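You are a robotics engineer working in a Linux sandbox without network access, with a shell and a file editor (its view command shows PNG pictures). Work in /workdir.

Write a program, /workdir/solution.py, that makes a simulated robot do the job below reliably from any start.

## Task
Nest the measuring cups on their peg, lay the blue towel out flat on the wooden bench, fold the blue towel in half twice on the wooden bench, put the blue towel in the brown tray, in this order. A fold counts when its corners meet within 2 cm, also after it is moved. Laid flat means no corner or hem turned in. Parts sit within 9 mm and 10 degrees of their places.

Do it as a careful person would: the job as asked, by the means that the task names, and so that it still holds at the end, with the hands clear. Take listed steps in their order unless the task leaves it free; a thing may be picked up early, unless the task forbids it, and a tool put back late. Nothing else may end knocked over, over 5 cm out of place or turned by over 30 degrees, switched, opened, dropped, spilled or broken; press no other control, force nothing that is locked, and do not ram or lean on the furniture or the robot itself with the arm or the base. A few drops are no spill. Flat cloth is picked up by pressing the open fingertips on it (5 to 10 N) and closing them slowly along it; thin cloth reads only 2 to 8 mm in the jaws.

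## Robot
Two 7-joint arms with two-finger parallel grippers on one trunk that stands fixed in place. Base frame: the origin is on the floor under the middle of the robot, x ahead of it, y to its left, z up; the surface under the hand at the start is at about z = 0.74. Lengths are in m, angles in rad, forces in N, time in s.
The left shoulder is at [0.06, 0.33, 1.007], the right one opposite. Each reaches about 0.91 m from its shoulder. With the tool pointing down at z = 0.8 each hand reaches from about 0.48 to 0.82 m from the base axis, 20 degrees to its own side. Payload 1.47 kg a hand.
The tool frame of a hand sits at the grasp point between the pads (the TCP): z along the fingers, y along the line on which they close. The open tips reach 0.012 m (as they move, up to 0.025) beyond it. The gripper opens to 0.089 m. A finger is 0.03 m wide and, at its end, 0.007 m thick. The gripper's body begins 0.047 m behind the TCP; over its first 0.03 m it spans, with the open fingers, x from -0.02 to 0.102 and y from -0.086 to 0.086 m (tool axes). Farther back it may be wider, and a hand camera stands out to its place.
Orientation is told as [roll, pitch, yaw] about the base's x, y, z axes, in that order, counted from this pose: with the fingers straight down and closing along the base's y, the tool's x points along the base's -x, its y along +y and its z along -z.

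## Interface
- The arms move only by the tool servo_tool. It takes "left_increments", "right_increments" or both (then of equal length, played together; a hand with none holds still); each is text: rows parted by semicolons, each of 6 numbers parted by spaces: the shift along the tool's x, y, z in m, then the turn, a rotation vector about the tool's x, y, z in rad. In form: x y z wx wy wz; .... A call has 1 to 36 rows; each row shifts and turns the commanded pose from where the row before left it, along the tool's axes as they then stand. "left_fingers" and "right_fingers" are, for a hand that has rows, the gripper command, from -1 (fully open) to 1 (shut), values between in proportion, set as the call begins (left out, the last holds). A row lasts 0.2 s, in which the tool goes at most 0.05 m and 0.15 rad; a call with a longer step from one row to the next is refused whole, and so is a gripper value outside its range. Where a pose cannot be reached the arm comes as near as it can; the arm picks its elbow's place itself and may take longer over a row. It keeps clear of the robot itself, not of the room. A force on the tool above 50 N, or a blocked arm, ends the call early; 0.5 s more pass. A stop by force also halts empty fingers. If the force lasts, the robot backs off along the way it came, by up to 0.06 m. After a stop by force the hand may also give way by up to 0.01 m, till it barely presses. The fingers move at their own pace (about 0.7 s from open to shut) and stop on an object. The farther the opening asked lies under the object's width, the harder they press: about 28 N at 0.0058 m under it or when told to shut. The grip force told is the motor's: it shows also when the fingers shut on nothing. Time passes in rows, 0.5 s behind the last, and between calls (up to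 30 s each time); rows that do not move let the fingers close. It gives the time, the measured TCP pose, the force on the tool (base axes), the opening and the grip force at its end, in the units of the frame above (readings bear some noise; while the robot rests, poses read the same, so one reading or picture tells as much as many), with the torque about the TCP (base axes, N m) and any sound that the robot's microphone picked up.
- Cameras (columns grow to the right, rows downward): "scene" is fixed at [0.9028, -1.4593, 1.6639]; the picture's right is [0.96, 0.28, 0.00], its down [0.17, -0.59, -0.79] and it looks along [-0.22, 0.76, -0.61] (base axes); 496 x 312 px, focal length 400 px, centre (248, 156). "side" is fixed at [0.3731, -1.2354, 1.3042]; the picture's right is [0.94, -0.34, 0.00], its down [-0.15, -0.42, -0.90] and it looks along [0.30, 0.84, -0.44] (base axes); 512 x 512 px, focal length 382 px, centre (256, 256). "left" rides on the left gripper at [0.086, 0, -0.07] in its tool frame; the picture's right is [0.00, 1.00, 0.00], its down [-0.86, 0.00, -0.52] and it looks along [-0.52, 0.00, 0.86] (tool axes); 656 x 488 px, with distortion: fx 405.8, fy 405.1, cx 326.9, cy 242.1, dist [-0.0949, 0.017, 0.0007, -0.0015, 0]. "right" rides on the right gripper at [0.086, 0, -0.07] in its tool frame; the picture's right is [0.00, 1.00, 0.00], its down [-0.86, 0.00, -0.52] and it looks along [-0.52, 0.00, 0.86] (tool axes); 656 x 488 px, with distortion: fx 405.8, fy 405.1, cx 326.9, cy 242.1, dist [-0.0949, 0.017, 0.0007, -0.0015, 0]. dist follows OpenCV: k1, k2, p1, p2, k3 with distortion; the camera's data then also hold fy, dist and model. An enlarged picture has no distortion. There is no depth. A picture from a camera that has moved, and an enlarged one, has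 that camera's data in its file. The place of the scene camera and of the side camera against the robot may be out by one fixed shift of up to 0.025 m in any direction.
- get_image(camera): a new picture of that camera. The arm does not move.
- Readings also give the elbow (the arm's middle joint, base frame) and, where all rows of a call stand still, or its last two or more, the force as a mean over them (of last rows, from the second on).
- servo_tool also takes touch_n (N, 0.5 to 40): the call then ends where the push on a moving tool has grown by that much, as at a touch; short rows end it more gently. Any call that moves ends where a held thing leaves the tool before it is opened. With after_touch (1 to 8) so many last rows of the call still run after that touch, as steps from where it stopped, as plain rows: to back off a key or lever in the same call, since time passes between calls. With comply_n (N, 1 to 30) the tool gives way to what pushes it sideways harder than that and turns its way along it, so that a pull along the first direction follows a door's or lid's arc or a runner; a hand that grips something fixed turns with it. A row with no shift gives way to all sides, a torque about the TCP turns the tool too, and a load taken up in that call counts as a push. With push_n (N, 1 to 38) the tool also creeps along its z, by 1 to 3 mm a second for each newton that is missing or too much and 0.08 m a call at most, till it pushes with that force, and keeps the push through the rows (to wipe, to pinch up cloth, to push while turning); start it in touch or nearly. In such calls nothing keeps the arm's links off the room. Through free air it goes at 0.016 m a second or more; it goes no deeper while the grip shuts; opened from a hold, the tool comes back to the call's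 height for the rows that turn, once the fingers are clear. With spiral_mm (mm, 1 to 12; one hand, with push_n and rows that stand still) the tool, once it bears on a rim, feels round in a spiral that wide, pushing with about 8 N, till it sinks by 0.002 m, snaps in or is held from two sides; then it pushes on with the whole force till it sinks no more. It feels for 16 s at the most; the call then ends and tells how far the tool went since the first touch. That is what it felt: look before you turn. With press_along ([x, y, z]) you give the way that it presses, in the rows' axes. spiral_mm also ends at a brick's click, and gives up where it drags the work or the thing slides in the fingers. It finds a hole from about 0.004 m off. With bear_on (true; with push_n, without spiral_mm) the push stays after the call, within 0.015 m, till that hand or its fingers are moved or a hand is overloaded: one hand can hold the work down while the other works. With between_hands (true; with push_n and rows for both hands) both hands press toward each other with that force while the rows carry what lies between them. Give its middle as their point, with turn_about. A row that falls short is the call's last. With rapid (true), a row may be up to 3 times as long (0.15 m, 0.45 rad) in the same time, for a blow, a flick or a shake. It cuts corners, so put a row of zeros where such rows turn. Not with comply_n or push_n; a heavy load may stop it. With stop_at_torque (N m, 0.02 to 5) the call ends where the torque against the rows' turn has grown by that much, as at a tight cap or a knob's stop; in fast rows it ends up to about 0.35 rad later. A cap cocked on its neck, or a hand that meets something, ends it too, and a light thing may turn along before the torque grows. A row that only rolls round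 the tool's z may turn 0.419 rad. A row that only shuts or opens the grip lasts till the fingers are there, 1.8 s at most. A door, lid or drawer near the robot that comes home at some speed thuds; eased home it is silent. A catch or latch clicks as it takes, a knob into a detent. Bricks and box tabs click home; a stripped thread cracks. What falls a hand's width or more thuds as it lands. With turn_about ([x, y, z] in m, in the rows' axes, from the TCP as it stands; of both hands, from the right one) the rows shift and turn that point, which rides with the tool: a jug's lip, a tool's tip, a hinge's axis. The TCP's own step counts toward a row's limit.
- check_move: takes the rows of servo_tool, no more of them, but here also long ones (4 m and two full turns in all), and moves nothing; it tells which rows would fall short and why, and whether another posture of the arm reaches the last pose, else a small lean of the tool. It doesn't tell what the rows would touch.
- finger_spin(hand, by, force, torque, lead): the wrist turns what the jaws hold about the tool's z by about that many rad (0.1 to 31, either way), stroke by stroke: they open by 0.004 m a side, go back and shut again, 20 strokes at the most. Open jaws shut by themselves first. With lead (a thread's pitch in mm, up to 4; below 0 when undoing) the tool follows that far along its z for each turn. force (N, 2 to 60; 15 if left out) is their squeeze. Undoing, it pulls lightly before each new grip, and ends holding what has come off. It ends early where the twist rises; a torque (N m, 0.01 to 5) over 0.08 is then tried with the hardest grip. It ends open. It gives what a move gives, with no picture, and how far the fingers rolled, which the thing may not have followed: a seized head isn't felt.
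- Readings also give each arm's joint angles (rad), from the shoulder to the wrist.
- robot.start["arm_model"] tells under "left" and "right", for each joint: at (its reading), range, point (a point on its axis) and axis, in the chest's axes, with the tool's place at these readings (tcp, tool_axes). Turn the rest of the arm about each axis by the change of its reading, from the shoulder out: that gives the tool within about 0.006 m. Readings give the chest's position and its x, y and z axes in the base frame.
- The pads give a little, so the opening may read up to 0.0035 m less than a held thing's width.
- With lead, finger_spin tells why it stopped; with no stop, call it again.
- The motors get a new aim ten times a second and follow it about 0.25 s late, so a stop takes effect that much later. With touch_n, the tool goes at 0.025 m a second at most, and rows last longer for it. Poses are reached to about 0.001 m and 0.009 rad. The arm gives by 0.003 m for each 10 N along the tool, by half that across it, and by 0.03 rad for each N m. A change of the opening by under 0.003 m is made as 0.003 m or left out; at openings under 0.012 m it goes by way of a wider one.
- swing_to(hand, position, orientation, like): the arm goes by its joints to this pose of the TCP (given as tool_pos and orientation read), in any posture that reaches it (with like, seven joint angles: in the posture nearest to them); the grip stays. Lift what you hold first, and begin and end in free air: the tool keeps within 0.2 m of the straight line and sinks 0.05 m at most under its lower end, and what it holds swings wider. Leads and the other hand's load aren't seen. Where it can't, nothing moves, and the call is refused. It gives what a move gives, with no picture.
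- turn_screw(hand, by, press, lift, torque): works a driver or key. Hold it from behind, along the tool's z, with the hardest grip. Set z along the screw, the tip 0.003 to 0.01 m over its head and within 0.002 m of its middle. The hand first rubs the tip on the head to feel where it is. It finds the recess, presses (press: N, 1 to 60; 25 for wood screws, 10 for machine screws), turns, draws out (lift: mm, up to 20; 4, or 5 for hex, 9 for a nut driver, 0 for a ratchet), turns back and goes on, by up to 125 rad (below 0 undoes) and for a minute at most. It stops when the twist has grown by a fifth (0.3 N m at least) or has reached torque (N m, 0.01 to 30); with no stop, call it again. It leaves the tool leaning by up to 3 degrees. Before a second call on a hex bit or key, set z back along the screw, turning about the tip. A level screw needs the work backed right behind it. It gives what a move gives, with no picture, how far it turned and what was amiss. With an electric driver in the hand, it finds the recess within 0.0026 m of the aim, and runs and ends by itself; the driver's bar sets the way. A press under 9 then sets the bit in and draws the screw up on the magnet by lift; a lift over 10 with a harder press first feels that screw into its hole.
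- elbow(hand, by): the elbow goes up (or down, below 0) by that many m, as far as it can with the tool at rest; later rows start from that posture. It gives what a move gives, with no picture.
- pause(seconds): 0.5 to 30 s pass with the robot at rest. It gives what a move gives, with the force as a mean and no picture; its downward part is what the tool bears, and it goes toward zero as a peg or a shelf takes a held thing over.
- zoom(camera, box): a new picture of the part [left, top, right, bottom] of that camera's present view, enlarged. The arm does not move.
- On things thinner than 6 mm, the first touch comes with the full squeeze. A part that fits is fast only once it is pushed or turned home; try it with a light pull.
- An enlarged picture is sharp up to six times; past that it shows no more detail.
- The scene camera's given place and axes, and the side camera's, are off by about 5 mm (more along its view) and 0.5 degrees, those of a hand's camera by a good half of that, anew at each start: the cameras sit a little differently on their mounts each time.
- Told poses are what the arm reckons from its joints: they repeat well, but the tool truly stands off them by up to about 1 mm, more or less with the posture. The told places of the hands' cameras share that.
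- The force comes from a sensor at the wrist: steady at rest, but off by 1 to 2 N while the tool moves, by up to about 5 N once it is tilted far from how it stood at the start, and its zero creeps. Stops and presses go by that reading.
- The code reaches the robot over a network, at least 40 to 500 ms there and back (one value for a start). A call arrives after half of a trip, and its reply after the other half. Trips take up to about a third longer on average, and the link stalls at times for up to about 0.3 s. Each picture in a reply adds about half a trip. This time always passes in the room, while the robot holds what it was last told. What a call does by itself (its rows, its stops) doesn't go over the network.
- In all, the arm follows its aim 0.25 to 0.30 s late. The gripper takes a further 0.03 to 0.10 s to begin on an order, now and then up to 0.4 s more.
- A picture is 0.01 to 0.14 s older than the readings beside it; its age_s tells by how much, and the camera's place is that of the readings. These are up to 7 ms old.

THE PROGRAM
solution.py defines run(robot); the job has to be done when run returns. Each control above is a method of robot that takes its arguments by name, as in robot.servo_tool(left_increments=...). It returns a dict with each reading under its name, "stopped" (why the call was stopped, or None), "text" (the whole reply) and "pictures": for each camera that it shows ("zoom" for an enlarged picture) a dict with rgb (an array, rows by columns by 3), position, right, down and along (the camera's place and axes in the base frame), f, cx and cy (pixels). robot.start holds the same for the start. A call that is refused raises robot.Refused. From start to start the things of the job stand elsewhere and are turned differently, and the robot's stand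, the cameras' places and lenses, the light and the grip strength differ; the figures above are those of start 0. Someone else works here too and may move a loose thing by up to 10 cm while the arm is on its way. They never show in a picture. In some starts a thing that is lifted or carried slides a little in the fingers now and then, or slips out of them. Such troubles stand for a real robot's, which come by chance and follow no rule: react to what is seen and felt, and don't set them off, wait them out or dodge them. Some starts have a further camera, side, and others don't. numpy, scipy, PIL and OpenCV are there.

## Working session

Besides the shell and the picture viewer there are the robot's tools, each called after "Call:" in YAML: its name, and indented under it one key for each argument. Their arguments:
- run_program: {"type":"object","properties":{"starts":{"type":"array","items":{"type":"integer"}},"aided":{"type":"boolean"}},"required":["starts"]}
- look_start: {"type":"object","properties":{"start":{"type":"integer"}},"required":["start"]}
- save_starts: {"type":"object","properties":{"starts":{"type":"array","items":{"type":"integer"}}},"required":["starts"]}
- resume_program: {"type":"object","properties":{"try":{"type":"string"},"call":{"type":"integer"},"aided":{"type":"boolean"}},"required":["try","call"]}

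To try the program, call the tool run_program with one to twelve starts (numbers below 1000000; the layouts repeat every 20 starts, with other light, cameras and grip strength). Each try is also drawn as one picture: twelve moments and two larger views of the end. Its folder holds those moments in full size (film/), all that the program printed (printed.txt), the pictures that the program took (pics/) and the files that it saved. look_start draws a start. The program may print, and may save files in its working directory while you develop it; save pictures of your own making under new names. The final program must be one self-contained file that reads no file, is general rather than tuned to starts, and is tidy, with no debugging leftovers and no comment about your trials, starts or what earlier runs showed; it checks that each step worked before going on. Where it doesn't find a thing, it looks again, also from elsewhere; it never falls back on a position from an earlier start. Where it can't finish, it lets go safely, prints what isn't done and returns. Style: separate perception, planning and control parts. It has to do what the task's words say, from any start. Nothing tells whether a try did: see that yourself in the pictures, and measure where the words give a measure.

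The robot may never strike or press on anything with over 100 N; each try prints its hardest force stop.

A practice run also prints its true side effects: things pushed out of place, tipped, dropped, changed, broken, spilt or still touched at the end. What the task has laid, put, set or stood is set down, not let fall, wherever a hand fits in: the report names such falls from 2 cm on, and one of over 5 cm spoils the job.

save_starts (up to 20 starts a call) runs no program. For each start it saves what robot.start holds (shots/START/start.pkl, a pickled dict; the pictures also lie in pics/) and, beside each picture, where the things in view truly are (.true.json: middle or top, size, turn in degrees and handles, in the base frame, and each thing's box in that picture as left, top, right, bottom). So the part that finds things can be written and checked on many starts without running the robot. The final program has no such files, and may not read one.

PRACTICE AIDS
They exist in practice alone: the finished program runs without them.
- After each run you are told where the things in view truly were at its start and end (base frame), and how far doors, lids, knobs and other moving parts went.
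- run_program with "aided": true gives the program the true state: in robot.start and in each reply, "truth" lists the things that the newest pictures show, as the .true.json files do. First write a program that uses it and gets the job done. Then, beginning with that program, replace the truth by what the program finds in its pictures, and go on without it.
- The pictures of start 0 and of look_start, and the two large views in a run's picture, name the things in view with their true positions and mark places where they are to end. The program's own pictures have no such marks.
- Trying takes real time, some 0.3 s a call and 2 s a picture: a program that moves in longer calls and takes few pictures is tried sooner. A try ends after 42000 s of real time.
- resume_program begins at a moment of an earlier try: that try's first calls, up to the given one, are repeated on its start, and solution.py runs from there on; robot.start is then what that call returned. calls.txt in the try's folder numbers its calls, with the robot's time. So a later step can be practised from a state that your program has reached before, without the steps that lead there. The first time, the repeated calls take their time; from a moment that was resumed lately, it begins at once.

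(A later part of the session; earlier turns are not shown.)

```bash
cd /workdir; cat src/00_head.py src/40_plan.py src/50_control.py src/90_run.py
```

```text
"""Nest the measuring cups, lay the towel flat, fold it twice and put it in the tray."""
from functools import cached_property, lru_cache
from itertools import combinations, product

import cv2
import numpy as np
from scipy.spatial.transform import Rotation

HANDS = ("left", "right")
SIDE = {"left": 1.0, "right": -1.0}
OTHER = {"left": "right", "right": "left"}
UP = np.array([0.0, 0.0, 1.0])
BENCH_Z = 0.74

# ----------------------------------------------------------------------------
# Geometry
# ----------------------------------------------------------------------------
FINGERS_DOWN = np.diag([-1.0, 1.0, -1.0])


def unit(v):
    v = np.asarray(v, float)
    return v / max(np.linalg.norm(v), 1e-12)


def wrap(angle):
    return (angle + np.pi) % (2 * np.pi) - np.pi


def heading(v):
    return float(np.arctan2(v[1], v[0]))


def direction(angle):
    return np.array([np.cos(angle), np.sin(angle)])


def normal(v):
    """The plane vector turned a quarter turn counterclockwise."""
    return np.array([-v[1], v[0]])


def at_height(xy, z):
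    return np.array([xy[0], xy[1], z])


def turn(vector):
    return cv2.Rodrigues(np.asarray(vector, float))[0]


def turn_vector(matrix):
    return Rotation.from_matrix(matrix).as_rotvec()


def tool_axes(yaw, lean=(0.0, 0.0)):
    """Fingers down at this yaw, then swung toward the plane vector lean by its length (rad)."""
    return turn([lean[1], -lean[0], 0.0]) @ turn([0.0, 0.0, yaw]) @ FINGERS_DOWN


class Pose:
    """A place and axes (the columns of a rotation); a * b is b, given in the frame a."""

    def __init__(self, place=(0.0, 0.0, 0.0), axes=np.eye(3)):
        self.place, self.axes = np.array(place, float), np.array(axes, float)

    def __mul__(self, other):
        return Pose(self.apply(other.place), self.axes @ other.axes)

    def apply(self, points):
        return np.asarray(points) @ self.axes.T + self.place

    def inverse(self):
        return Pose(-self.place @ self.axes, self.axes.T)

    def moved(self, shift, twist=(0.0, 0.0, 0.0)):
        """Shifted and turned along the axes of the frame it is given in."""
        return Pose(self.place + shift, turn(twist) @ self.axes)

    def offset_from(self, other):
        """The shift and twist by which the other pose is moved onto this one."""
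        return np.r_[self.place - other.place, turn_vector(self.axes @ other.axes.T)]

    def toward(self, other, share):
        return self.moved(*(share * other.offset_from(self)).reshape(2, 3))

    def angle_to(self, other):
        return float(np.linalg.norm(turn_vector(self.axes.T @ other.axes)))

    def distance_to(self, other):
        return float(np.linalg.norm(self.place - other.place))


def circle(radius, z, x=0.0, count=64):
    angles = np.arange(count) * 2 * np.pi / count
    return np.c_[x + radius * np.cos(angles), radius * np.sin(angles), np.full(count, z)]


def box(xs, ys, zs):
    return np.array([[x, y, z] for x in xs for y in ys for z in zs], float)


# ----------------------------------------------------------------------------
# The hand, in its tool frame
# ----------------------------------------------------------------------------
FULL_OPENING = 0.0888
ARM_RADIUS = 0.06
BALL = np.r_[circle(1.08, 0.0, count=8), circle(0.76, 0.76, count=8), circle(0.76, -0.76, count=8), [UP, -UP]]
HAND_BALLS = np.array([[0.086, 0, -0.07, 0.032]] + [[0, side * 0.03, z, radius] for side in (1, -1) for z, radius in
                                                    ((-0.015, 0.03), (-0.075, 0.042), (-0.125, 0.042))])
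CAMERA = Pose([0.0863, 0.0, -0.0704], turn([0, -0.5434, 0]) @ turn([0, 0, np.pi / 2]))


def tip_reach(opening):
    """How far the fingertips stand beyond the TCP; they swing on links as they close."""
    return float(np.interp(opening, [0.0, 0.02, 0.05, 0.07, FULL_OPENING], [0.0275, 0.027, 0.024, 0.0195, 0.0125]))


def finger_parts(opening):
    """The two fingers with their links, each as the corner points of a convex body."""
    tip, pad = tip_reach(opening), opening / 2
    finger = np.r_[box((-0.016, 0.016), (pad, pad + 0.009), (tip + 0.001,)),
                   box((-0.017, 0.017), (pad, pad + 0.013), (tip - 0.04,))]
    link = box((-0.019, 0.019), (pad - 0.002, pad + 0.035), (tip - 0.038, tip - 0.075))
    return [part * [1, side, 1] for part in (finger, link) for side in (1, -1)]


def hand_parts(opening):
    """The fingers, the gripper's body and the camera with its stalk."""
    return finger_parts(opening) + [box((-0.04, 0.04), (-0.066, 0.066), (-0.06, -0.15)),
                                    np.r_[box((0.066, 0.106), (-0.022, 0.022), (-0.052, -0.088)),
                                          box((0.03,), (-0.01, 0.01), (-0.115, -0.13))]]


# ----------------------------------------------------------------------------
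# Planning: reach
# ----------------------------------------------------------------------------
class Kinematics:
    """Forward and inverse kinematics of one arm, from the model that the robot tells."""

    def __init__(self, start, hand):
        model = start["arm_model"][hand]
        chest = np.array(start["chest position"])
        self.side = SIDE[hand]
        self.zero = np.array(model["at"])
        self.limits = np.array(model["range"])
        self.points = np.array(model["point"]) + chest
        self.axes = np.array([unit(a) for a in model["axis"]])
        self.tool = Pose(np.array(model["tcp"]) + chest, np.array(model["tool_axes"]).T)
        self.shoulder = self.points[0]

    def forward(self, joints):
        """The tool's pose, and each joint's place and axis."""
        rot, shift, points, axes = np.eye(3), np.zeros(3), [], []
        for point, axis, angle in zip(self.points, self.axes, joints - self.zero):
            points.append(rot @ point + shift)
            axes.append(rot @ axis)
            step = turn(axis * angle)
            shift = shift + rot @ (point - step @ point)
            rot = rot @ step
        return Pose(shift, rot) * self.tool, np.array(points), np.array(axes)

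    def balls(self, joints):
        """The middles of a chain of balls that stands for the arm, from the shoulder to the flange."""
        tool, points, _ = self.forward(joints)
        chain = [points[0], points[2], points[3], points[4], points[6] - 0.09 * tool.axes[:, 2], points[6]]
        return np.concatenate([np.linspace(a, b, int(np.linalg.norm(b - a) / 0.05) + 2)[1:]
                               for a, b in zip(chain[:-1], chain[1:])])

    def solve(self, pose, seed):
        joints = np.array(seed, float)
        for _ in range(30):
            tool, points, joint_axes = self.forward(joints)
            error = pose.offset_from(tool) * [1, 1, 1, 0.3, 0.3, 0.3]
            if np.linalg.norm(error) < 5e-4:
                return joints
            jacobian = np.r_[np.cross(joint_axes, tool.place - points).T, 0.3 * joint_axes.T]
            step = jacobian.T @ np.linalg.solve(jacobian @ jacobian.T + 1e-4 * np.eye(6), error)
            joints = joints + step * min(1.0, 0.4 / np.abs(step).max())
            joints[:6] = np.clip(joints[:6], self.limits[:6, 0] + 0.05, self.limits[:6, 1] - 0.05)
        return None

    def azimuth(self, place):
        return heading(place[:2] - self.shoulder[:2])

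    def posture(self, pose):
        """Joint angles with the elbow up and the last joint unwound, or None out of reach."""
        seed = np.array([-self.side * self.azimuth(pose.apply([0, 0, -0.25])), 0.2, 0.0, 1.8, 0.0, 1.2, 0.0])
        seed[6] = -self.side * heading(self.forward(seed)[0].axes.T @ pose.axes[:, 0])
        joints = self.solve(pose, seed)
        if joints is not None:
            joints[6] = wrap(joints[6])
        return joints

    def strain(self, pose, wrist=True):
        """How awkward a pose is for the elbow and the wrist: under 1 is well in reach, infinite is out of it."""
        joints = self.posture(pose)
        if joints is None:
            return np.inf
        return max(wrist * abs(joints[6]) / 2.75, (1.5 - joints[3]) / 0.85, (joints[3] - 1.5) / 1.54)

    def is_twisted(self, joints):
        """Whether the arm has wound itself far from its natural posture."""
        return abs(joints[2]) > 1.2 and abs(joints[1]) > 0.25 or abs(joints[0]) > 2.2 or abs(joints[1]) > 1.45

    def route(self, joints, start, goal):
        """Poses along the straight way to a goal, turning the way that keeps the wrist off its stop."""
        def along(share):
            return Pose(start.place + share * (goal.place - start.place),
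                        turn(share * swing) @ start.axes @ turn([0, 0, share * roll]))

        cross = np.cross(start.axes[:, 2], goal.axes[:, 2])
        swing = unit(cross) * np.arctan2(np.linalg.norm(cross), start.axes[:, 2] @ goal.axes[:, 2])
        roll = heading((turn(swing) @ start.axes).T @ goal.axes[:, 0])
        wrist = joints[6]
        for natural in filter(lambda found: found is not None, (self.posture(along(share)) for share in np.linspace(0, 1, 5))):
            wrist += wrap(natural[6] - wrist)
        roll -= self.side * (wrap(wrist) - wrist)
        return [along(share) for share in np.linspace(0, 1, 7)[1:]]


def viewpoint(axes, target, distance):
    """The pose with these axes from which the hand's camera sees a target clear above the fingers."""
    return Pose(target - distance * axes @ CAMERA.axes @ unit([0, -0.17, 1]) - axes @ CAMERA.place, axes)


def plan_view(model, target, distance, around=0.0, lean=0.0):
    """A viewpoint with the camera turned so far around from the far side, leaning outward as reach demands."""
    azimuth = model.azimuth(target)
    for tried in np.arange(lean, 1.25, 0.1):
        pose = viewpoint(tool_axes(azimuth + np.pi + around, tried * direction(azimuth)), target, distance)
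        if model.strain(pose) < 0.95:
            return pose
    return viewpoint(tool_axes(azimuth + np.pi, 0.4 * direction(azimuth)), target, distance)


def rest_pose(hand):
    return Pose([0.36, 0.40 * SIDE[hand], 1.08], tool_axes(np.pi))


def clearance(models, poses):
    """The gap between the two arms with their hands at these poses."""
    def balls(hand):
        joints = models[hand].posture(poses[hand])
        arm = models[hand].balls(joints) if joints is not None else np.zeros((0, 3))
        return np.r_[np.c_[arm, np.full(len(arm), 0.05)], np.c_[poses[hand].apply(HAND_BALLS[:, :3]), HAND_BALLS[:, 3]]]

    left, right = balls("left")[:, None], balls("right")[None]
    return (np.linalg.norm((left - right)[..., :3], axis=-1) - left[..., 3] - right[..., 3]).min()


def plan_turns(models, joints, now, goals):
    """Steps that take the hands to their goals together, in turn or by way of their rest; None if they would meet."""
    def least_gap(steps):
        poses, gaps = dict(now), [0.04]
        for step in steps:
            for stage in zip(*(models[hand].route(joints[hand], poses[hand], goal) for hand, goal in step.items())):
                poses.update(zip(step, stage))
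                gaps.append(clearance(models, poses))
        return min(gaps)

    in_turn = [{hand: goal} for hand, goal in goals.items()]
    best = (-np.inf, None)
    for steps in ([goals], in_turn, in_turn[::-1], [{hand: rest_pose(hand) for hand in goals}, goals]):
        gap = least_gap(steps)
        if gap > best[0] + 0.005:
            best = gap, steps
        if gap > 0.03:
            break
    return best[1] if best[0] > min(0.005, clearance(models, now) - 0.003, clearance(models, {**now, **goals}) - 0.015) else None


# ----------------------------------------------------------------------------
# Control: arms and cameras
# ----------------------------------------------------------------------------
class Arms:
    """Moves the hands along paths given in the base frame.

    Rows count from the commanded pose, which is not told; aim is its estimate from the rows sent and the poses read.
    """

    ROW_SHIFT, ROW_TURN, ROWS = 0.048, 0.145, 36

    def __init__(self, robot):
        self.robot = robot
        self.state = robot.start
        self.model = {hand: Kinematics(robot.start, hand) for hand in HANDS}
        self.aim = {hand: self.pose(hand) for hand in HANDS}

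    def pose(self, hand):
        axes = Rotation.from_euler("xyz", self.state[hand + "_orientation"]).as_matrix() @ FINGERS_DOWN
        return Pose(self.state[hand + "_tool_pos"], axes)

    def place(self, hand):
        return np.array(self.state[hand + "_tool_pos"])

    def joints(self, hand):
        return np.array(self.state[hand + "_joint angles"])

    def force(self, hand):
        return np.array(self.state[hand + "_contact_force"])

    def opening(self, hand):
        return self.state[hand + "_opening"]

    def parts(self, hand):
        """The hand and its arm as convex bodies."""
        return ([self.pose(hand).apply(part) for part in hand_parts(self.opening(hand))]
                + [ball + ARM_RADIUS * BALL for ball in self.model[hand].balls(self.joints(hand))])

    def is_at(self, hand, pose):
        return self.pose(hand).distance_to(pose) < 0.006 and self.pose(hand).angle_to(pose) < 0.035

    def _servo(self, rows, openings, options):
        arguments = dict(options)
        for hand, hand_rows in rows.items():
            arguments[hand + "_increments"] = "; ".join(" ".join(f"{v:.6f}" for v in row) for row in hand_rows)
            if hand in openings:
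                arguments[hand + "_fingers"] = float(np.clip(1 - 2 * openings[hand] / FULL_OPENING, -1, 1))
        self.state = self.robot.servo_tool(**arguments)
        for hand, hand_rows in rows.items():
            for row in hand_rows:
                self.aim[hand] = self.aim[hand] * Pose(row[:3], turn(row[3:]))
            diverted = self.state["stopped"] or "push_n" in options or hand + " hand out of reach" in self.state["text"]
            on_course = not diverted and self.is_at(hand, self.aim[hand])
            self.aim[hand] = self.aim[hand].toward(self.pose(hand), 0.6 if on_course else 1.0)
        return not self.state["stopped"]

    def follow(self, paths, speed=0.24, openings=None, **options):
        """Runs the hands together through their lists of poses; False if the robot stopped early."""
        poses = {hand: self.aim[hand] for hand in paths}
        rows = {hand: [] for hand in paths}
        row_shift, row_turn = min(0.2 * speed, self.ROW_SHIFT), min(0.03 + speed, self.ROW_TURN)
        for goals in zip(*paths.values()):
            legs = {hand: (goal.place - poses[hand].place, turn_vector(poses[hand].axes.T @ goal.axes))
                    for hand, goal in zip(paths, goals)}
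            count = max(max(np.linalg.norm(shift) / row_shift, np.linalg.norm(twist) / row_turn)
                        for shift, twist in legs.values())
            count = max(1, int(np.ceil(count - 1e-6)))
            for (hand, (shift, twist)), goal in zip(legs.items(), goals):
                for k in range(count):
                    axes = poses[hand].axes @ turn(twist * k / count)
                    rows[hand].append(np.r_[axes.T @ shift, twist] / count)
                poses[hand] = goal
        total = len(next(iter(rows.values())))
        return all(self._servo({hand: r[first:first + self.ROWS] for hand, r in rows.items()}, openings or {}, options)
                   for first in range(0, total, self.ROWS))

    def move(self, hand, pose, opening=None, **options):
        """A straight move of one hand."""
        return self.follow({hand: [pose]}, openings=None if opening is None else {hand: opening}, **options)

    def shift(self, shifts, **options):
        """Shifts each hand by its vector, keeping its axes."""
        return self.follow({hand: [self.aim[hand].moved(by)] for hand, by in shifts.items()}, **options)

    def lift(self, hands, height=0.9):
        """Takes these hands straight up till they are clear of all that stands on the bench."""
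        lifts = {hand: (height - self.place(hand)[2]) * UP for hand in hands if self.place(hand)[2] < height - 0.01}
        if lifts:
            self.shift(lifts)

    def grip(self, openings, rows=1, **options):
        """Sets the fingers while the hands stand still."""
        return self._servo({hand: [np.zeros(6)] * rows for hand in openings}, openings, options)

    def pause(self, seconds):
        self.state = self.robot.pause(seconds=seconds)

    def travel(self, goals, openings=None, speed=0.24):
        """Takes the hands through free air to their poses; True if all arrive."""
        paths = {hand: self.model[hand].route(self.joints(hand), self.aim[hand], goal) for hand, goal in goals.items()}
        self.follow(paths, speed=speed, openings=openings)
        return all(self.is_at(hand, goal) for hand, goal in goals.items())

    def untwist(self, hand):
        """Lifts an empty hand well clear and lets the arm swing back into its natural posture."""
        model = self.model[hand]
        azimuth = SIDE[hand] * max(SIDE[hand] * model.azimuth(self.place(hand)), 0.0)
        pose = Pose(at_height(model.shoulder[:2] + 0.45 * direction(azimuth), 1.05), tool_axes(azimuth + np.pi))
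        self.lift([hand], 0.97)
        try:
            self.state = self.robot.swing_to(hand=hand, position=pose.place.tolist(), like=model.posture(pose).tolist(),
                                             orientation=[0.0, 0.0, float(wrap(azimuth + np.pi))])
        except self.robot.Refused:
            return
        self.aim[hand] = self.pose(hand)

    def reach(self, goals, openings=None):
        """Takes empty hands through free air to their poses, untwisting an arm where that is needed."""
        for again in (False, True):
            for hand, goal in goals.items():
                if not self.is_at(hand, goal) and (again or self.model[hand].is_twisted(self.joints(hand))):
                    self.untwist(hand)
            steps = plan_turns(self.model, {hand: self.joints(hand) for hand in HANDS}, self.aim, goals)
            if steps is None:
                log('  NO WAY', {h: g.place for h, g in goals.items()})  # DBG
                break
            if all(self.travel(step, openings) for step in steps):
                return True
        return False


class Eyes:
    """Takes pictures with the hands' cameras and keeps what is known about each camera."""

    def __init__(self, arms):
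        self.arms, self.mounts, self.wood = arms, {}, {}
        self.tool_in_camera = {hand: told_pose(arms.state["pictures"][hand]).inverse() * arms.pose(hand) for hand in HANDS}

    def shoot(self, hand):
        """A raw picture, with the hand's pose and the parts of the robot that may show in it."""
        picture = self.arms.robot.get_image(camera=hand)["pictures"][hand]
        tool = told_pose(picture) * self.tool_in_camera[hand]
        hiding = [tool.apply(part) for part in finger_parts(self.arms.opening(hand))] + self.arms.parts(OTHER[hand])
        ahead = [part for part in hiding if ((part - picture["position"]) @ picture["along"]).min() > 0.01]
        return picture, tool, ahead

    def calibrate(self, hand, shots):
        """Finds a camera's mount and colour cast from shots with open fingers; gives their views."""
        self.mounts[hand] = Mount([shot[0] for shot in shots], [shot[1] for shot in shots])
        self.wood[hand] = np.median([View(picture, hiding=hiding).wood for picture, _, hiding in shots], 0)
        return [self.view(hand, shot) for shot in shots]

    def view(self, hand, shot):
        view = View(shot[0], self.mounts[hand].pose, self.wood[hand], shot[2])
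        view.tool = shot[1]
        return view

    def look(self, hand):
        return self.view(hand, self.shoot(hand))

    def overview(self, bare):
        """A view from the fixed camera; bare is a rectangle of the bench on which nothing lies."""
        picture = self.arms.robot.get_image(camera="scene")["pictures"]["scene"]
        view = View(picture, hiding=self.arms.parts("left") + self.arms.parts("right"))
        view.take_as_wood(np.array([at_height(point, BENCH_Z) for point in bare.border()]))
        return view

    def seek(self, hand, find, places):
        """Looks from over one place after the other till find makes out its thing in the views; None if it never does."""
        views = []
        for place in places:
            self.arms.reach({hand: overhead(self.arms.model[hand], np.asarray(place))}, {hand: FULL_OPENING})
            views.append(self.look(hand))
            thing = find(views)
            if thing:
                return thing
        return None


# ----------------------------------------------------------------------------
# The job
# ----------------------------------------------------------------------------
def survey(arms, eyes):
    """Each hand looks over its half of the bench from three sides, which also calibrates its camera."""
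    shots = {hand: [eyes.shoot(hand)] for hand in HANDS}
    for around, lean in ((-1.6, 0.0), (0.0, 0.37), (1.6, 0.0)):
        arms.travel({hand: plan_view(arms.model[hand], np.array([0.53, 0.32 * SIDE[hand], BENCH_Z + 0.03]), 0.5,
                                     around * SIDE[hand], lean) for hand in HANDS})
        for hand in HANDS:
            shots[hand].append(eyes.shoot(hand))
    return {hand: eyes.calibrate(hand, shots[hand])[1:] for hand in HANDS}


class Job:
    """The whole job, each step only after the one before has worked."""

    STEPS = ("nest the measuring cups", "lay the towel flat", "fold the towel in half", "fold it in half again",
             "put the towel in the tray")
    BOARD_SEARCH = [(0.45, 0.3), (0.65, 0.3), (0.45, 0.5)]

    def __init__(self, robot):
        self.arms = Arms(robot)
        self.eyes = Eyes(self.arms)
        self.cups, self.towel = None, None

    def run(self):
        views = survey(self.arms, self.eyes)
        self.cups = CupJob(self.arms, self.eyes, views["left"])
        edge, tray = find_bench_edge(views["left"] + views["right"]), find_tray(views["right"])
        self.arms.reach({"right": rest_pose("right")})
        if SKIP_CUPS(self): self.cups.run = lambda: True  # DBG
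        if not self.cups.run():
            return
        log('CUPS True')  # DBG
        board = self.cups.board or self.eyes.seek("left", find_board, self.BOARD_SEARCH)
        tray = self.eyes.seek("right", find_tray, ([tray.middle] if tray else []) + TowelJob.TRAY_SEARCH)
        if board and tray:
            log('TRAY', tray.middle, round(tray.angle, 3), tray_truth(self.arms.robot))  # DBG
            scene = Scene(edge, tray, board, [cup for cup in self.cups.cups.values() if cup])
            log('SCENE edge %.3f lane %.3f' % (edge, scene.lane), scene.bed.middle, scene.bed.angle)  # DBG
            self.towel = TowelJob(ClothHands(self.arms, self.eyes, scene))
            self.towel.run()

    def withdraw(self):
        """Sets down what is still held and takes the hands clear."""
        if self.cups and self.cups.hold:
            self.cups.set_down(self.cups.held)
        if self.towel:
            self.towel.hands.set_down()
        self.arms.lift(HANDS)
        self.arms.reach({hand: rest_pose(hand) for hand in HANDS})

    def undone(self):
        nested = self.cups is not None and len(self.cups.nested) == len(INNER_CUPS)
        return self.STEPS[nested + (self.towel.done if self.towel else 0):]


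def run(robot):
    robot = Spy(robot)  # DBG
    job = Job(robot)
    for part in (job.run, job.withdraw):
        try:
            part()
        except Exception as trouble:
            print("Broke off:", repr(trouble))
            log('BROKE', __import__('traceback').format_exc())  # DBG
    print("Not done: " + ", ".join(job.undone()) + "." if job.undone() else "The job is done.")
    log('END', job.undone(), 't=%.0f' % robot.t)  # DBG
```

```bash
cd /workdir; cat src/37_towel.py; cat dev/towel_dbg.py; cat mk.sh mkt.sh
```

```text
# ----------------------------------------------------------------------------
# Perception: the towel
# ----------------------------------------------------------------------------
TOWEL_LENGTH, TOWEL_WIDTH, CLOTH_Z = 0.45, 0.336, BENCH_Z + 0.002
BLUE, PALE, BARE = range(3)
CLOTH_SHADES = {BLUE: ("blue",), PALE: ("white", "grey")}
ANY_CLOTH = CLOTH_SHADES[BLUE] + CLOTH_SHADES[PALE]
# The stripes run along the short edges; these are the bands on both sides of each of the two hems.
HEM_BANDS = {"blue": [(-0.015, 0.0, BARE), (0.0, 0.019, BLUE), (0.019, 0.041, PALE), (0.041, 0.063, PALE)],
             "white": [(-0.015, 0.0, BARE), (0.0, 0.021, PALE), (0.021, 0.0435, BLUE), (0.0435, 0.064, PALE)]}
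SURE = 0.72  # the score from which a corner counts as recognised


class Corner:
    """A corner of the towel, with the ways along its long edge and along its hem, and how well it shows.

    Its place is where the two edges would meet; gap tells how much of the tip is curled or turned in.
    """

    def __init__(self, place, inward, along, hem=None, score=0.0, gap=0.0):
        self.place, self.inward, self.along, self.hem, self.score, self.gap = place, inward, along, hem, score, gap

    def at(self, inward, along):
        return self.place + inward * self.inward + along * self.along


@lru_cache(maxsize=None)
def corner_patches(hem):
    """The patches of one colour along both edges of a corner, short of its tip, as (points, colour)."""
    def patch(inward, along):
        return np.dstack(np.meshgrid(np.linspace(*inward, 4), np.linspace(*along, 4))).reshape(-1, 2)

    patches = [(patch((near + 0.003, far - 0.003), along), colour) for near, far, colour in HEM_BANDS[hem]
               for along in ((0.04, 0.06), (0.07, 0.095))]
    patches += [(patch((0.047, 0.06), (0.002, 0.016)), PALE), (patch((0.035, 0.06), (-0.012, -0.002)), BARE),
                (patch((-0.012, 0.025), (-0.015, -0.006)), BARE)]
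    return np.array([points for points, _ in patches]), np.array([colour for _, colour in patches])


class TowelMap:
    """The towel seen from above: the colours of the bench's cells and the towel's outline among them."""

    def __init__(self, views, scene):
        self.grid, self.views = Grid(0.002, (0.16, -0.76), (1.04, 0.5)), views
        blue, pale, count = self.grid.likeness(views, CLOTH_Z, *CLOTH_SHADES.values())
        self.seen, possible = count > 0, scene.may_be_cloth(self.grid.xy)
        blue, pale = blue * possible, pale * possible
        self.colours = np.dstack([blue, pale, np.clip(self.seen - blue - pale, 0, 1)]).astype(np.float32)
        cloth = cv2.morphologyEx((blue + pale > 0.5).astype(np.uint8), cv2.MORPH_OPEN, np.ones((3, 3), np.uint8))
        _, labels = cv2.connectedComponents(cloth)
        stripes = np.bincount(labels.ravel(), ((blue > 0.6) & (cloth > 0)).ravel())
        self.found = stripes.max() * self.grid.step ** 2 > 0.0008
        self.mask = np.zeros_like(cloth)
        if self.found:
            contour = max(cv2.findContours((labels == stripes.argmax()).astype(np.uint8), cv2.RETR_EXTERNAL,
                                           cv2.CHAIN_APPROX_NONE)[0], key=len)
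            cv2.fillPoly(self.mask, [contour], 1)
            self.outline = self.grid.points(contour[:, 0])
            self.points = self.grid.xy[self.mask > 0]
            self.middle, self.share = self.points.mean(0), len(self.points) * self.grid.step ** 2 / (TOWEL_LENGTH * TOWEL_WIDTH)
            self.is_spread = self.share > 0.85

    def colours_at(self, points):
        cells = self.grid.cells(points)
        return sample(self.colours, cells.reshape(len(cells), -1, 2)).reshape(cells.shape[:-1] + (3,))

    def gap_to(self, point):
        return float(np.linalg.norm(self.outline - point, axis=1).min())

    def covers(self, points):
        """For each point, from 0 to 1, whether it lies on the towel."""
        return sample(self.mask.astype(np.float32), self.grid.cells(points)[None])[0]

    def chord(self, start, end):
        """The length of the cloth on the line through two points."""
        beyond = 0.04 * unit(end - start)
        points = np.linspace(start - beyond, end + beyond, 500)
        return float(self.covers(points).sum() * np.linalg.norm(points[1] - points[0]))

    @cached_property
    def tips(self):
        """The points at which the outline juts out, the sharpest first, each with the way into the cloth."""
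        radius, tips = 0.025, []
        near = [self.points[np.linalg.norm(self.points - point, axis=1) < radius] for point in self.outline[::2]]
        shares = np.array([len(points) for points in near]) * self.grid.step ** 2 / (np.pi * radius ** 2)
        for k in np.argsort(shares):
            point = self.outline[2 * k]
            if shares[k] < 0.46 and all(np.linalg.norm(point - other) > radius for other, _ in tips):
                tips.append((point, unit(near[k].mean(0) - point)))
        return tips

    def match_corner(self, guess, hem, reach, twist):
        """The corner with this hem that shows best within reach and twist of a guess."""
        patches, colours = corner_patches(hem)
        shifts = np.dstack(np.meshgrid(*[np.linspace(-reach, reach, 7)] * 2)).reshape(-1, 2)
        frames = np.array([[guess.inward, guess.along] @ turn(-angle * UP)[:2, :2]
                           for angle in np.linspace(-twist, twist, 11)])
        points = guess.place + shifts[:, None, None, None] + (patches @ frames[:, None])
        shown = self.colours_at(points.reshape((-1,) + points.shape[2:])).mean(2)[:, np.arange(len(colours)), colours]
        best = (shown.mean(1) + 0.3 * shown.min(1)).argmax()
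        place = guess.place + shifts[best // len(frames)]
        return Corner(place, *frames[best % len(frames)], hem, float(shown[best].min()), self.gap_to(place))

    @cached_property
    def corners(self):
        """The corners that are recognised at the tips of the outline, the best first."""
        found, corners = [], []
        for point, way in self.tips:
            edges = unit(way + normal(way)), unit(way - normal(way))
            for order, hem in product((1, -1), HEM_BANDS):
                corner = Corner(point - 0.006 * way, *edges[::order])
                for reach, twist in ((0.024, 0.55), (0.008, 0.12), (0.003, 0.04)):
                    corner = self.match_corner(corner, hem, reach, twist)
                found.append(corner)
        for corner in sorted(found, key=lambda corner: 8 * corner.gap - corner.score):
            sure = corner.score > (SURE if corner.gap < 0.018 else 0.93) and corner.gap < 0.026
            if sure and all(np.linalg.norm(corner.place - other.place) > 0.035 for other in corners):
                corners.append(corner)
        return corners

    def traces(self, point):
        """The outline from near a point on, in both senses, each with 1 if the cloth lies to its left, else -1."""
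        run = np.roll(self.outline, -np.linalg.norm(self.outline - point, axis=1).argmin(), 0)
        sense = np.sign(cv2.contourArea(run.astype(np.float32), oriented=True))
        return (run, sense), (run[::-1], -sense)

    @cached_property
    def quad(self):
        return Quad(self)

    def hidden(self):
        """The points of the outline beyond which the views show nothing."""
        beside = cv2.dilate((~self.seen).astype(np.uint8), np.ones((9, 9), np.uint8))
        return self.grid.xy[(beside > 0) & (self.mask > 0)]

    def near_hem(self):
        """The shades of the flat towel's near hem."""
        corners = self.quad.corners
        colours = self.colours_at(np.linspace(*(0.98 * corners[[1, 2]] + 0.02 * corners[[0, 3]]), 30)).mean(0)
        return CLOTH_SHADES[BLUE if colours[BLUE] > colours[PALE] else PALE]

    def tray_around(self):
        """The share of the outline beyond which the tray shows."""
        brown, _ = self.grid.likeness(self.views, CLOTH_Z, ("brown",))
        inner, outer = (cv2.dilate(self.mask, np.ones((size, size), np.uint8)) for size in (5, 9))
        return float((brown[outer > inner] > 0.5).mean())


class Quad:
    """The four straight edges that fit the towel's outline.

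    The corners are the far left, near left, near right and far right one; the sides left, near, right and far.
    """

    def __init__(self, towel):
        middle, size, angle = cv2.minAreaRect(towel.outline.astype(np.float32))
        turns = int(np.round(angle / 90))
        frame = Rectangle(middle, np.radians(angle - 90 * turns), np.roll(size, turns))
        local, lines = frame.local(towel.outline), []
        for axis, sign in ((0, 1), (1, 1), (0, -1), (1, -1)):
            edge = (np.abs(local[:, 1 - axis]) < 0.42 * frame.size[1 - axis]) & (sign * local[:, axis] > 0)
            points = towel.outline[edge] if edge.sum() > 5 else towel.outline
            line = cv2.fitLine(points.astype(np.float32), cv2.DIST_L1, 0, 1e-4, 1e-3).ravel()
            out = normal(line[:2]) * np.sign(sign * normal(line[:2]) @ frame.axes[axis])
            lines.append(np.r_[out, out @ line[2:] + towel.grid.step / 2])
        pairs = np.stack([lines, np.roll(lines, -1, 0)], 1)
        self.corners = np.array([np.linalg.lstsq(pair[:, :2], pair[:, 2], rcond=None)[0] for pair in pairs])
        self.sides = np.linalg.norm(self.corners - np.roll(self.corners, -1, 0), axis=1)
        self.middles = (self.corners + np.roll(self.corners, -1, 0)) / 2
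        self.gaps = np.array([towel.gap_to(corner) for corner in self.corners])
        self.lengths = [towel.chord(*ends) for ends in np.linspace(self.corners[[0, 1]], self.corners[[3, 2]], 12)[1:-1]]
        self.widths = [towel.chord(*ends) for ends in np.linspace(self.corners[[0, 3]], self.corners[[1, 2]], 12)[1:-1]]

    def matches(self, length, width, under, over, gap):
        """Whether it is a full rectangle of this length (outward from the robot) and width, with no corner missing."""
        errors = np.r_[np.subtract(self.lengths, length), np.subtract(self.widths, width)]
        return -under < errors.min() and errors.max() < over and self.gaps.max() < gap

    def is_flat(self, slack=0.0):
        return self.matches(TOWEL_LENGTH, TOWEL_WIDTH, 0.011 + 2 * slack, 0.035, 0.015 + slack)

    def is_half(self, slack=0.0):
        return self.matches(TOWEL_LENGTH / 2, TOWEL_WIDTH, 0.01 + slack, 0.016 + slack, 0.02 + slack)

    def is_quarter(self, slack=0.0, turned=False):
        sides = (TOWEL_WIDTH / 2, TOWEL_LENGTH / 2)[::-1 if turned else 1]
        return self.matches(*sides, 0.01 + slack, 0.017 + slack, 0.02 + slack)

    def shortfall(self, k, views, shades):
        """By how much, up to 0.03 m, cloth of these shades stays short of a corner in the views."""
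        corner = self.corners[k]
        grid, edges = Grid(0.001, corner - 0.04, corner + 0.04), self.corners[[k - 1, (k + 1) % 4]] - corner
        inside = np.all((grid.xy - corner) @ edges.T > -0.004 * np.linalg.norm(edges, axis=1), axis=-1)
        own = (grid.likeness(views, CLOTH_Z, shades)[0] > 0.5) & inside
        patches = cv2.morphologyEx(own.astype(np.uint8), cv2.MORPH_OPEN, np.ones((7, 7), np.uint8))
        return float(np.linalg.norm(grid.xy[patches > 0] - corner, axis=1).min(initial=0.03))

    def underlap(self, k, view):
        """How widely the lower of two layers shows at the side of a near corner: its blue stripes lie under pale ones."""
        corner, step = self.corners[k], 0.0005
        along, inward = (unit(self.corners[other] - corner) for other in (3 * (k - 1), 3 - k))
        points = corner + np.arange(0.006, 0.11, 0.001)[:, None, None] * along + np.arange(-0.008, 0.024, step)[:, None] * inward
        blue = sample(view.likeness("blue"), view.project(np.dstack([points, np.full(points.shape[:2], CLOTH_Z)])))
        pale_on_top = cv2.erode((blue[:, -12:].mean(1, keepdims=True) < 0.3).astype(np.uint8), np.ones((7, 1), np.uint8))
        return step * float((blue * pale_on_top).sum() / max(pale_on_top.sum(), 1))

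    def has_far_hem(self):
        return abs(self.sides[3] - TOWEL_WIDTH) < 0.06 and min(self.sides[[0, 2]]) > 0.27 and max(self.gaps[[0, 3]]) < 0.06

    def hems(self):
        """The pairs of corners at the ends of those sides that are as long as a hem, the neatest first."""
        pairs = []
        for k in np.flatnonzero(np.abs(self.sides - TOWEL_WIDTH) < 0.03):
            ends = [(k, k - 1, (k + 1) % 4), ((k + 1) % 4, (k + 2) % 4, k)]
            pairs.append([Corner(self.corners[at], *(unit(self.corners[other] - self.corners[at]) for other in others),
                                 "any", 1.0, self.gaps[at]) for at, *others in ends])
        return sorted((pair for pair in pairs if max(corner.gap for corner in pair) < 0.045),
                      key=lambda pair: sum(corner.gap for corner in pair))


def hem_pairs(corners):
    """The pairs of corners that may be the two ends of one hem."""
    for first, second in combinations(corners, 2):
        apart = second.place - first.place
        facing = min(first.along @ unit(apart), -second.along @ unit(apart)) > 0.8 and np.linalg.norm(apart) > 0.24
        clear = min(first.score, second.score) > 0.92 and max(first.gap, second.gap) < 0.008
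        if first.hem == second.hem and np.linalg.norm(apart) < TOWEL_WIDTH + 0.015 and (facing or clear):
            yield first, second


def cloth_share(view, place):
    """The share of a rectangle of the bench in which a view shows the towel."""
    grid = Grid(0.005, place.middle - 0.2, place.middle + 0.2)
    cloth, count = grid.likeness([view], CLOTH_Z, ANY_CLOTH)
    shown = (place.gap(grid.xy) < 0) & (count > 0)
    return (cloth[shown] > 0.5).sum() / max(shown.sum(), 1)
import glob, json
def truth_of(job, corner):
    t = job.arms.robot.thing('towel')
    if not t: return ''
    K = np.array(t['own_corners'])
    if isinstance(corner, np.ndarray):
        d = np.linalg.norm(K[:, :2] - corner, axis=1); return '(%.2f %.2f) #%d@%.0f' % (*corner, d.argmin(), d.min() * 1000)
    k = np.linalg.norm(K[:, :2] - corner.place, axis=1).argmin()
    return '%s gap%.0f true#%d err %s z%.3f' % (corner.hem, corner.gap * 1000, k, np.round((corner.place - K[k, :2]) * 1000), K[k, 2])
NLOOK = [0]
def record(job, towel):
    r = job.arms.robot; t = r.thing('towel'); NLOOK[0] += 1
    if not FOLDED[0]: capped(r)
    log('LOOK', NLOOK[0], 'call', r.n, 't=%.0f' % r.t, 'held []', 'area %.3f' % (towel.share if towel.found else 0), 'open', t and t.get('lies_open'),
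        [('%.2f' % c.score, truth_of(job, c)) for c in towel.corners] if towel.found and not FOLDED[0] else '', t and t['own_corners'])
    if towel.found and (towel.share > 0.85 or FOLDED[0]):
        q = Quad(towel); log('  QUAD sides', q.sides, 'gaps', np.round(q.gaps * 1000), 'len', np.round(np.array(q.lengths) * 1000).astype(int), 'wid', np.round(np.array(q.widths) * 1000).astype(int))
    y = job.scene.lane if not towel.found or abs(towel.middle[1] - job.scene.lane) < 0.15 else towel.middle[1]
    im = draw_map(towel, (0.2, y - 0.3), (0.84, y + 0.3), extra=t['own_corners'] if t else (), corners=not FOLDED[0])
    cv2.imwrite('map_%02d.png' % NLOOK[0], im); MAP0[0] = np.array([0.2, y - 0.3])
FOLDED = [0]
def tell_plan(job, towel, plan, took):
    if not plan: return log('ACTION none took %.1f' % took)
    pair = plan[0]
    kind = 'hem' if all(p.hold.depth for p in pair) else 'edge' if any(p.hold.depth for p in pair) else 'blind'
    log('ACTION', kind, '%.2f' % pair[0].cost, 'best %.2f' % hold_pairs(towel)[0][0], [truth_of(job.hands, p.hold.spot) for p in pair], 'faces', [int(p.face()) for p in pair], 'lean', [round(p.lean, 2) for p in pair], 'took %.1f' % took)
    f = 'map_%02d.png' % NLOOK[0]; im = cv2.imread(f)
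    if im is not None:
        for p in pair:
            a, b = ((np.array([p.hold.spot + k * PINCH / 2 * p.hold.inward for k in (1, -1)]) - MAP0[0]) / 0.002)[:, ::-1].round().astype(int)
            cv2.line(im, tuple(a), tuple(b), (0, 0, 255) if p.hand == 'left' else (0, 140, 255), 3)
        cv2.imwrite(f, im)
MAP0 = [0]
SHOTS = []
def shot(hands, tag, which=HANDS):
    for h in which:
        p = hands.arms.robot.get_image(camera=h)['pictures'][h]
        im = p['rgb'][190:420, 97:557, ::-1].copy(); cv2.putText(im, h[0] + ' ' + tag, (3, 14), 0, 0.45, (0, 255, 255), 1)
        SHOTS.append(im); cv2.imwrite('shot_%02d.png' % len(SHOTS), im)
    t = hands.arms.robot.thing('towel'); log('  SHOT', len(SHOTS), tag, t and t['own_corners'], t and t['top_z'])
def corner_errors(r, q):
    t = r.thing('towel')
    if t:
        K = np.array(t['own_corners']); k = np.linalg.norm(K[:, None, :2] - q.corners, axis=2).argmin(1); inward = np.sign(q.corners.mean(0) - q.corners[k])
        LASTNEAR[0] = [int(x) for x in np.flatnonzero(K[:, 0] < q.corners[:, 0].mean())]
        log('  CORNERS', np.round(np.c_[(K[:, :2] - q.corners[k]) * inward, K[:, 2] - 0.741] * 1000).astype(int).tolist(), 'near', [int(x) for x in np.flatnonzero(K[:, 0] < q.corners[:, 0].mean())], 'flat', q.is_flat())
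def setup(robot, cups=True):
    r = Spy(robot); arms = Arms(r); eyes = Eyes(arms)
    views = survey(arms, eyes)
    job = CupJob(arms, eyes, views['left'])
    tray = find_tray(views['right'])
    edge = find_bench_edge(views['left'] + views['right'])
    if cups:
        arms.travel({'right': rest_pose('right')}); log('CUPS', job.run())
    scene = Scene(edge, tray, job.board, [c for c in job.cups.values() if c and (cups or job.board.gap(c.pose.place) < 0)])
    log('SCENE edge %.3f lane %.3f' % (edge, scene.lane), scene.bed.middle, scene.bed.angle)
    return r, arms, eyes, ClothHands(arms, eyes, scene)

def fold_errors(r, tag):
    t = r.thing('towel'); K = np.array(t['own_corners']) if t else None
    if t: log('ERR', tag, 'pairs', np.round((K[0] - K[1]) * 1000), np.round((K[3] - K[2]) * 1000), 'max4 %.0f' % (1000 * max(np.linalg.norm(a - b) for a in K for b in K)), 'flat4 %.0f' % (1000 * max(np.linalg.norm((a - b)[:2]) for a in K for b in K)), 'top', t['top_z'], np.round((K - K.mean(0) * [1, 1, 0] - [0, 0, 0.741]) * 1000).astype(int).tolist())
def load_pic(f):
    d = json.load(open(f[:-4] + '.json')); d['rgb'] = cv2.imread(f)[:, :, ::-1].copy(); return d
def resume_setup(robot, run):
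    """Rebuilds what the survey of an earlier try found."""
    first = pickle.load(open('/workdir/shots/%d/start.pkl' % start_no(), 'rb'))
    r = Spy(robot); now = dict(robot.start); r.start = first
    arms = Arms(r); eyes = Eyes(arms); views = {}
    for hand in HANDS:
        pics = [load_pic(f) for f in sorted(glob.glob('/workdir/runs/%s_start%d/pics/*_%s.png' % (run, start_no(), hand)))[1:5]]
        tools = [told_pose(p) * eyes.tool_in_camera[hand] for p in pics]
        views[hand] = eyes.calibrate(hand, [(p, t, [t.apply(part) for part in finger_parts(FULL_OPENING)]) for p, t in zip(pics, tools)])[1:]
    job = CupJob(arms, eyes, views['left'])
    scene = Scene(find_bench_edge(views['left'] + views['right']), find_tray(views['right']), job.board, [job.cups['teal']])
    arms.state = now; arms.aim = {hand: arms.pose(hand) for hand in HANDS}
    return r, arms, eyes, ClothHands(arms, eyes, scene)
def run_no():
    import re
    m = re.search(r'(\d+)_', os.path.basename(os.getcwd())); return int(m.group(1)) if m else 0

def frame_errors(K):
    """Corners relative to their mean, along the hands' line (y) and across it."""
    return np.round((K - K.mean(0) * [1, 1, 0] - [0, 0, 0.741]) * 1000).astype(int).tolist()
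def peek(hands, tag):
    r = hands.arms.robot
    if type(r._r).__name__ == 'Fake': return
    p = np.mean([hands.tips(h) for h in hands.held], 0) - [0.03 * (tag in ('laid',)), 0, 0.09 * (tag in ('hang',))]
    d = r.start['pictures']['scene']; v = p - d['position']; z = v @ d['along']
    u, w = d['cx'] + d['f'] * (v @ d['right']) / z, d['cy'] + d['f'] * (v @ d['down']) / z
    box = [int(max(u - 62, 0)), int(max(w - 44, 0))]; box += [box[0] + 124, box[1] + 88]
    try:
        im = r.zoom(camera='scene', box=box)['pictures']['zoom']['rgb'][:, :, ::-1]
        im = cv2.resize(im, (460, 326), interpolation=cv2.INTER_AREA); cv2.putText(im, tag, (3, 30), 0, 0.45, (0, 255, 255), 1)
        PEEKS.append(tag); cv2.imwrite('peek_%02d.png' % len(PEEKS), im)
    except Exception as e: log('peek failed', e)
    t = r.thing('towel')
    if t: log('  PEEK', len(PEEKS), tag, np.array(t['own_corners']).mean(0), frame_errors(np.array(t['own_corners'])))
PEEKS = []

def SKIP_CUPS(job): return type(job.arms.robot._r).__name__ == 'Fake'
def tray_truth(r):
    t = r.thing('brown tray'); return t and (t['centre'], round(np.radians(t['yaw'] + 90), 3))
def tell_curls(hands, quad, curls):
    r = hands.arms.robot; t = r.thing('towel'); out = ''
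    if t:
        K = np.array(t['own_corners'])
        for k, c in zip((1, 2, 0, 3), curls):
            i = np.linalg.norm(K[:, :2] - quad.corners[k], axis=1).argmin(); inward = np.sign(quad.corners.mean(0) - quad.corners[k])
            out += ' | q%d #%d side %.0f top %.0f true %s' % (k, i, c * 1000, quad.gaps[k] * 1000, np.round(np.r_[(K[i, :2] - quad.corners[k]) * inward, K[i, 2] - 0.741] * 1000).astype(int).tolist())
    log('  CURLS', np.round(np.array(curls) * 1000).astype(int).tolist(), 'call', r.n, out)
def tell_cover(hands, was_open):
    view = hands.eyes.overview(Rectangle(hands.scene.in_lane(0.54), 0.0, (0.1, 0.2)))
    log('  COVER %.2f' % cloth_share(view, Rectangle(hands.scene.in_lane(0.24), 0.0, (0.08, 0.22))), was_open, 'call', hands.arms.robot.n)
FORCE = {}
def forced(job, stage, slack):
    if slack == 0 and FORCE.get(start_no()) == stage:
        log('ACTION FORCED redo'); return 0
    return stage
def check(job, towel, top_hem, stage):
    fold_errors(job.arms.robot, ('fold1', 'fold2', 'tray')[job.done - 1])
    log('RESULT', job.done, '->', stage, 't=%.0f' % job.arms.robot.t, top_hem[0], 'short', [round(1000 * towel.quad.shortfall(k, towel.views, top_hem)) for k in ([1, 2], [job.folding.stacked], [job.folding.stacked - 1])[job.done - 1]], 'tray %.2f' % towel.tray_around())
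    if job.done >= 2 and stage >= 3 and CLOSEUP:
        c = towel.quad.corners[2 if job.done == 2 else 1]
        job.arms.reach({'right': overhead(job.arms.model['right'], 0.8 * c + 0.2 * towel.middle, 0.22)}); job.hands.eyes.look('right'); log('CLOSEUP call', job.arms.robot.n)
CLOSEUP = False
def measure(hands, loose, tag):
    t = hands.arms.robot.thing('towel')
    if not t: return
    K = np.array(t['own_corners']); h = loose.hold
    left = normal(h.along); d = np.c_[(K[:, :2] - h.spot) @ left, (K[:, :2] - h.spot) @ h.along, K[:, 2] - 0.741] * 1000
    log('  M', tag, 'y', d[:, 0].round().astype(int).tolist(), 'x', d[:, 1].round().astype(int).tolist(), 'z', d[:, 2].round().astype(int).tolist(), 'op', hands.arms.opening('left'), hands.arms.opening('right'))
def cycles(*a): pass

def swing(hands):
    r = hands.arms.robot
    if type(r._r).__name__ == 'Fake': return
    X = []
    for _ in range(4):
        r.get_image(camera='scene'); t = r.thing('towel')
        if t and t.get('own_corners'): X.append(np.array(t['own_corners'])[:, 0])
    if X: log('  SWING', np.round((np.mean(X, 1) - hands.tips('right')[0]) * 1000), 'front', np.round((np.max(X) - hands.scene.edge) * 1000), 'back', np.round((np.min(X) - STAND_FRONT) * 1000))
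def tell_top(hands, quad, left, right, top):
    t = hands.arms.robot.thing('towel'); true = skew = None
    if t:
        K = np.array(t['own_corners']); up = LASTNEAR[0]; low = [k for k in range(4) if k not in up]
        skew = round(1000 * (K[up, 1].mean() - K[low, 1].mean()), 1); nr = min(up, key=lambda k: K[k, 1]); true = 1 if nr % 2 else -1
    log('  TOP left %.2f right %.2f' % (1000 * left, 1000 * right), 'cue', top, 'type', true, 'skew', skew, 'call', hands.arms.robot.n)
    return true if TRUE_TOP and true else FAKE_TOP if type(hands.arms.robot._r).__name__ == 'Fake' else top
TRUE_TOP = True; LASTNEAR = [None]; FAKE_TOP = -1
def capped(r):
    if r.t > CAP[0]: log('CAPPED'); CAP[0] = 1e9; raise RuntimeError('time cap')
CAP = [1150]
#!/bin/bash
cd /workdir; cat "$@" > solution.py; python3 -m py_compile solution.py && date
python3 /workdir/dev/dups.py
#!/bin/bash
cd /workdir; ./mk.sh src/00* src/20* src/3* src/4* src/50* src/60* src/7* src/90* dev/dbg.py dev/towelviz.py dev/towel_dbg.py "$@"
```

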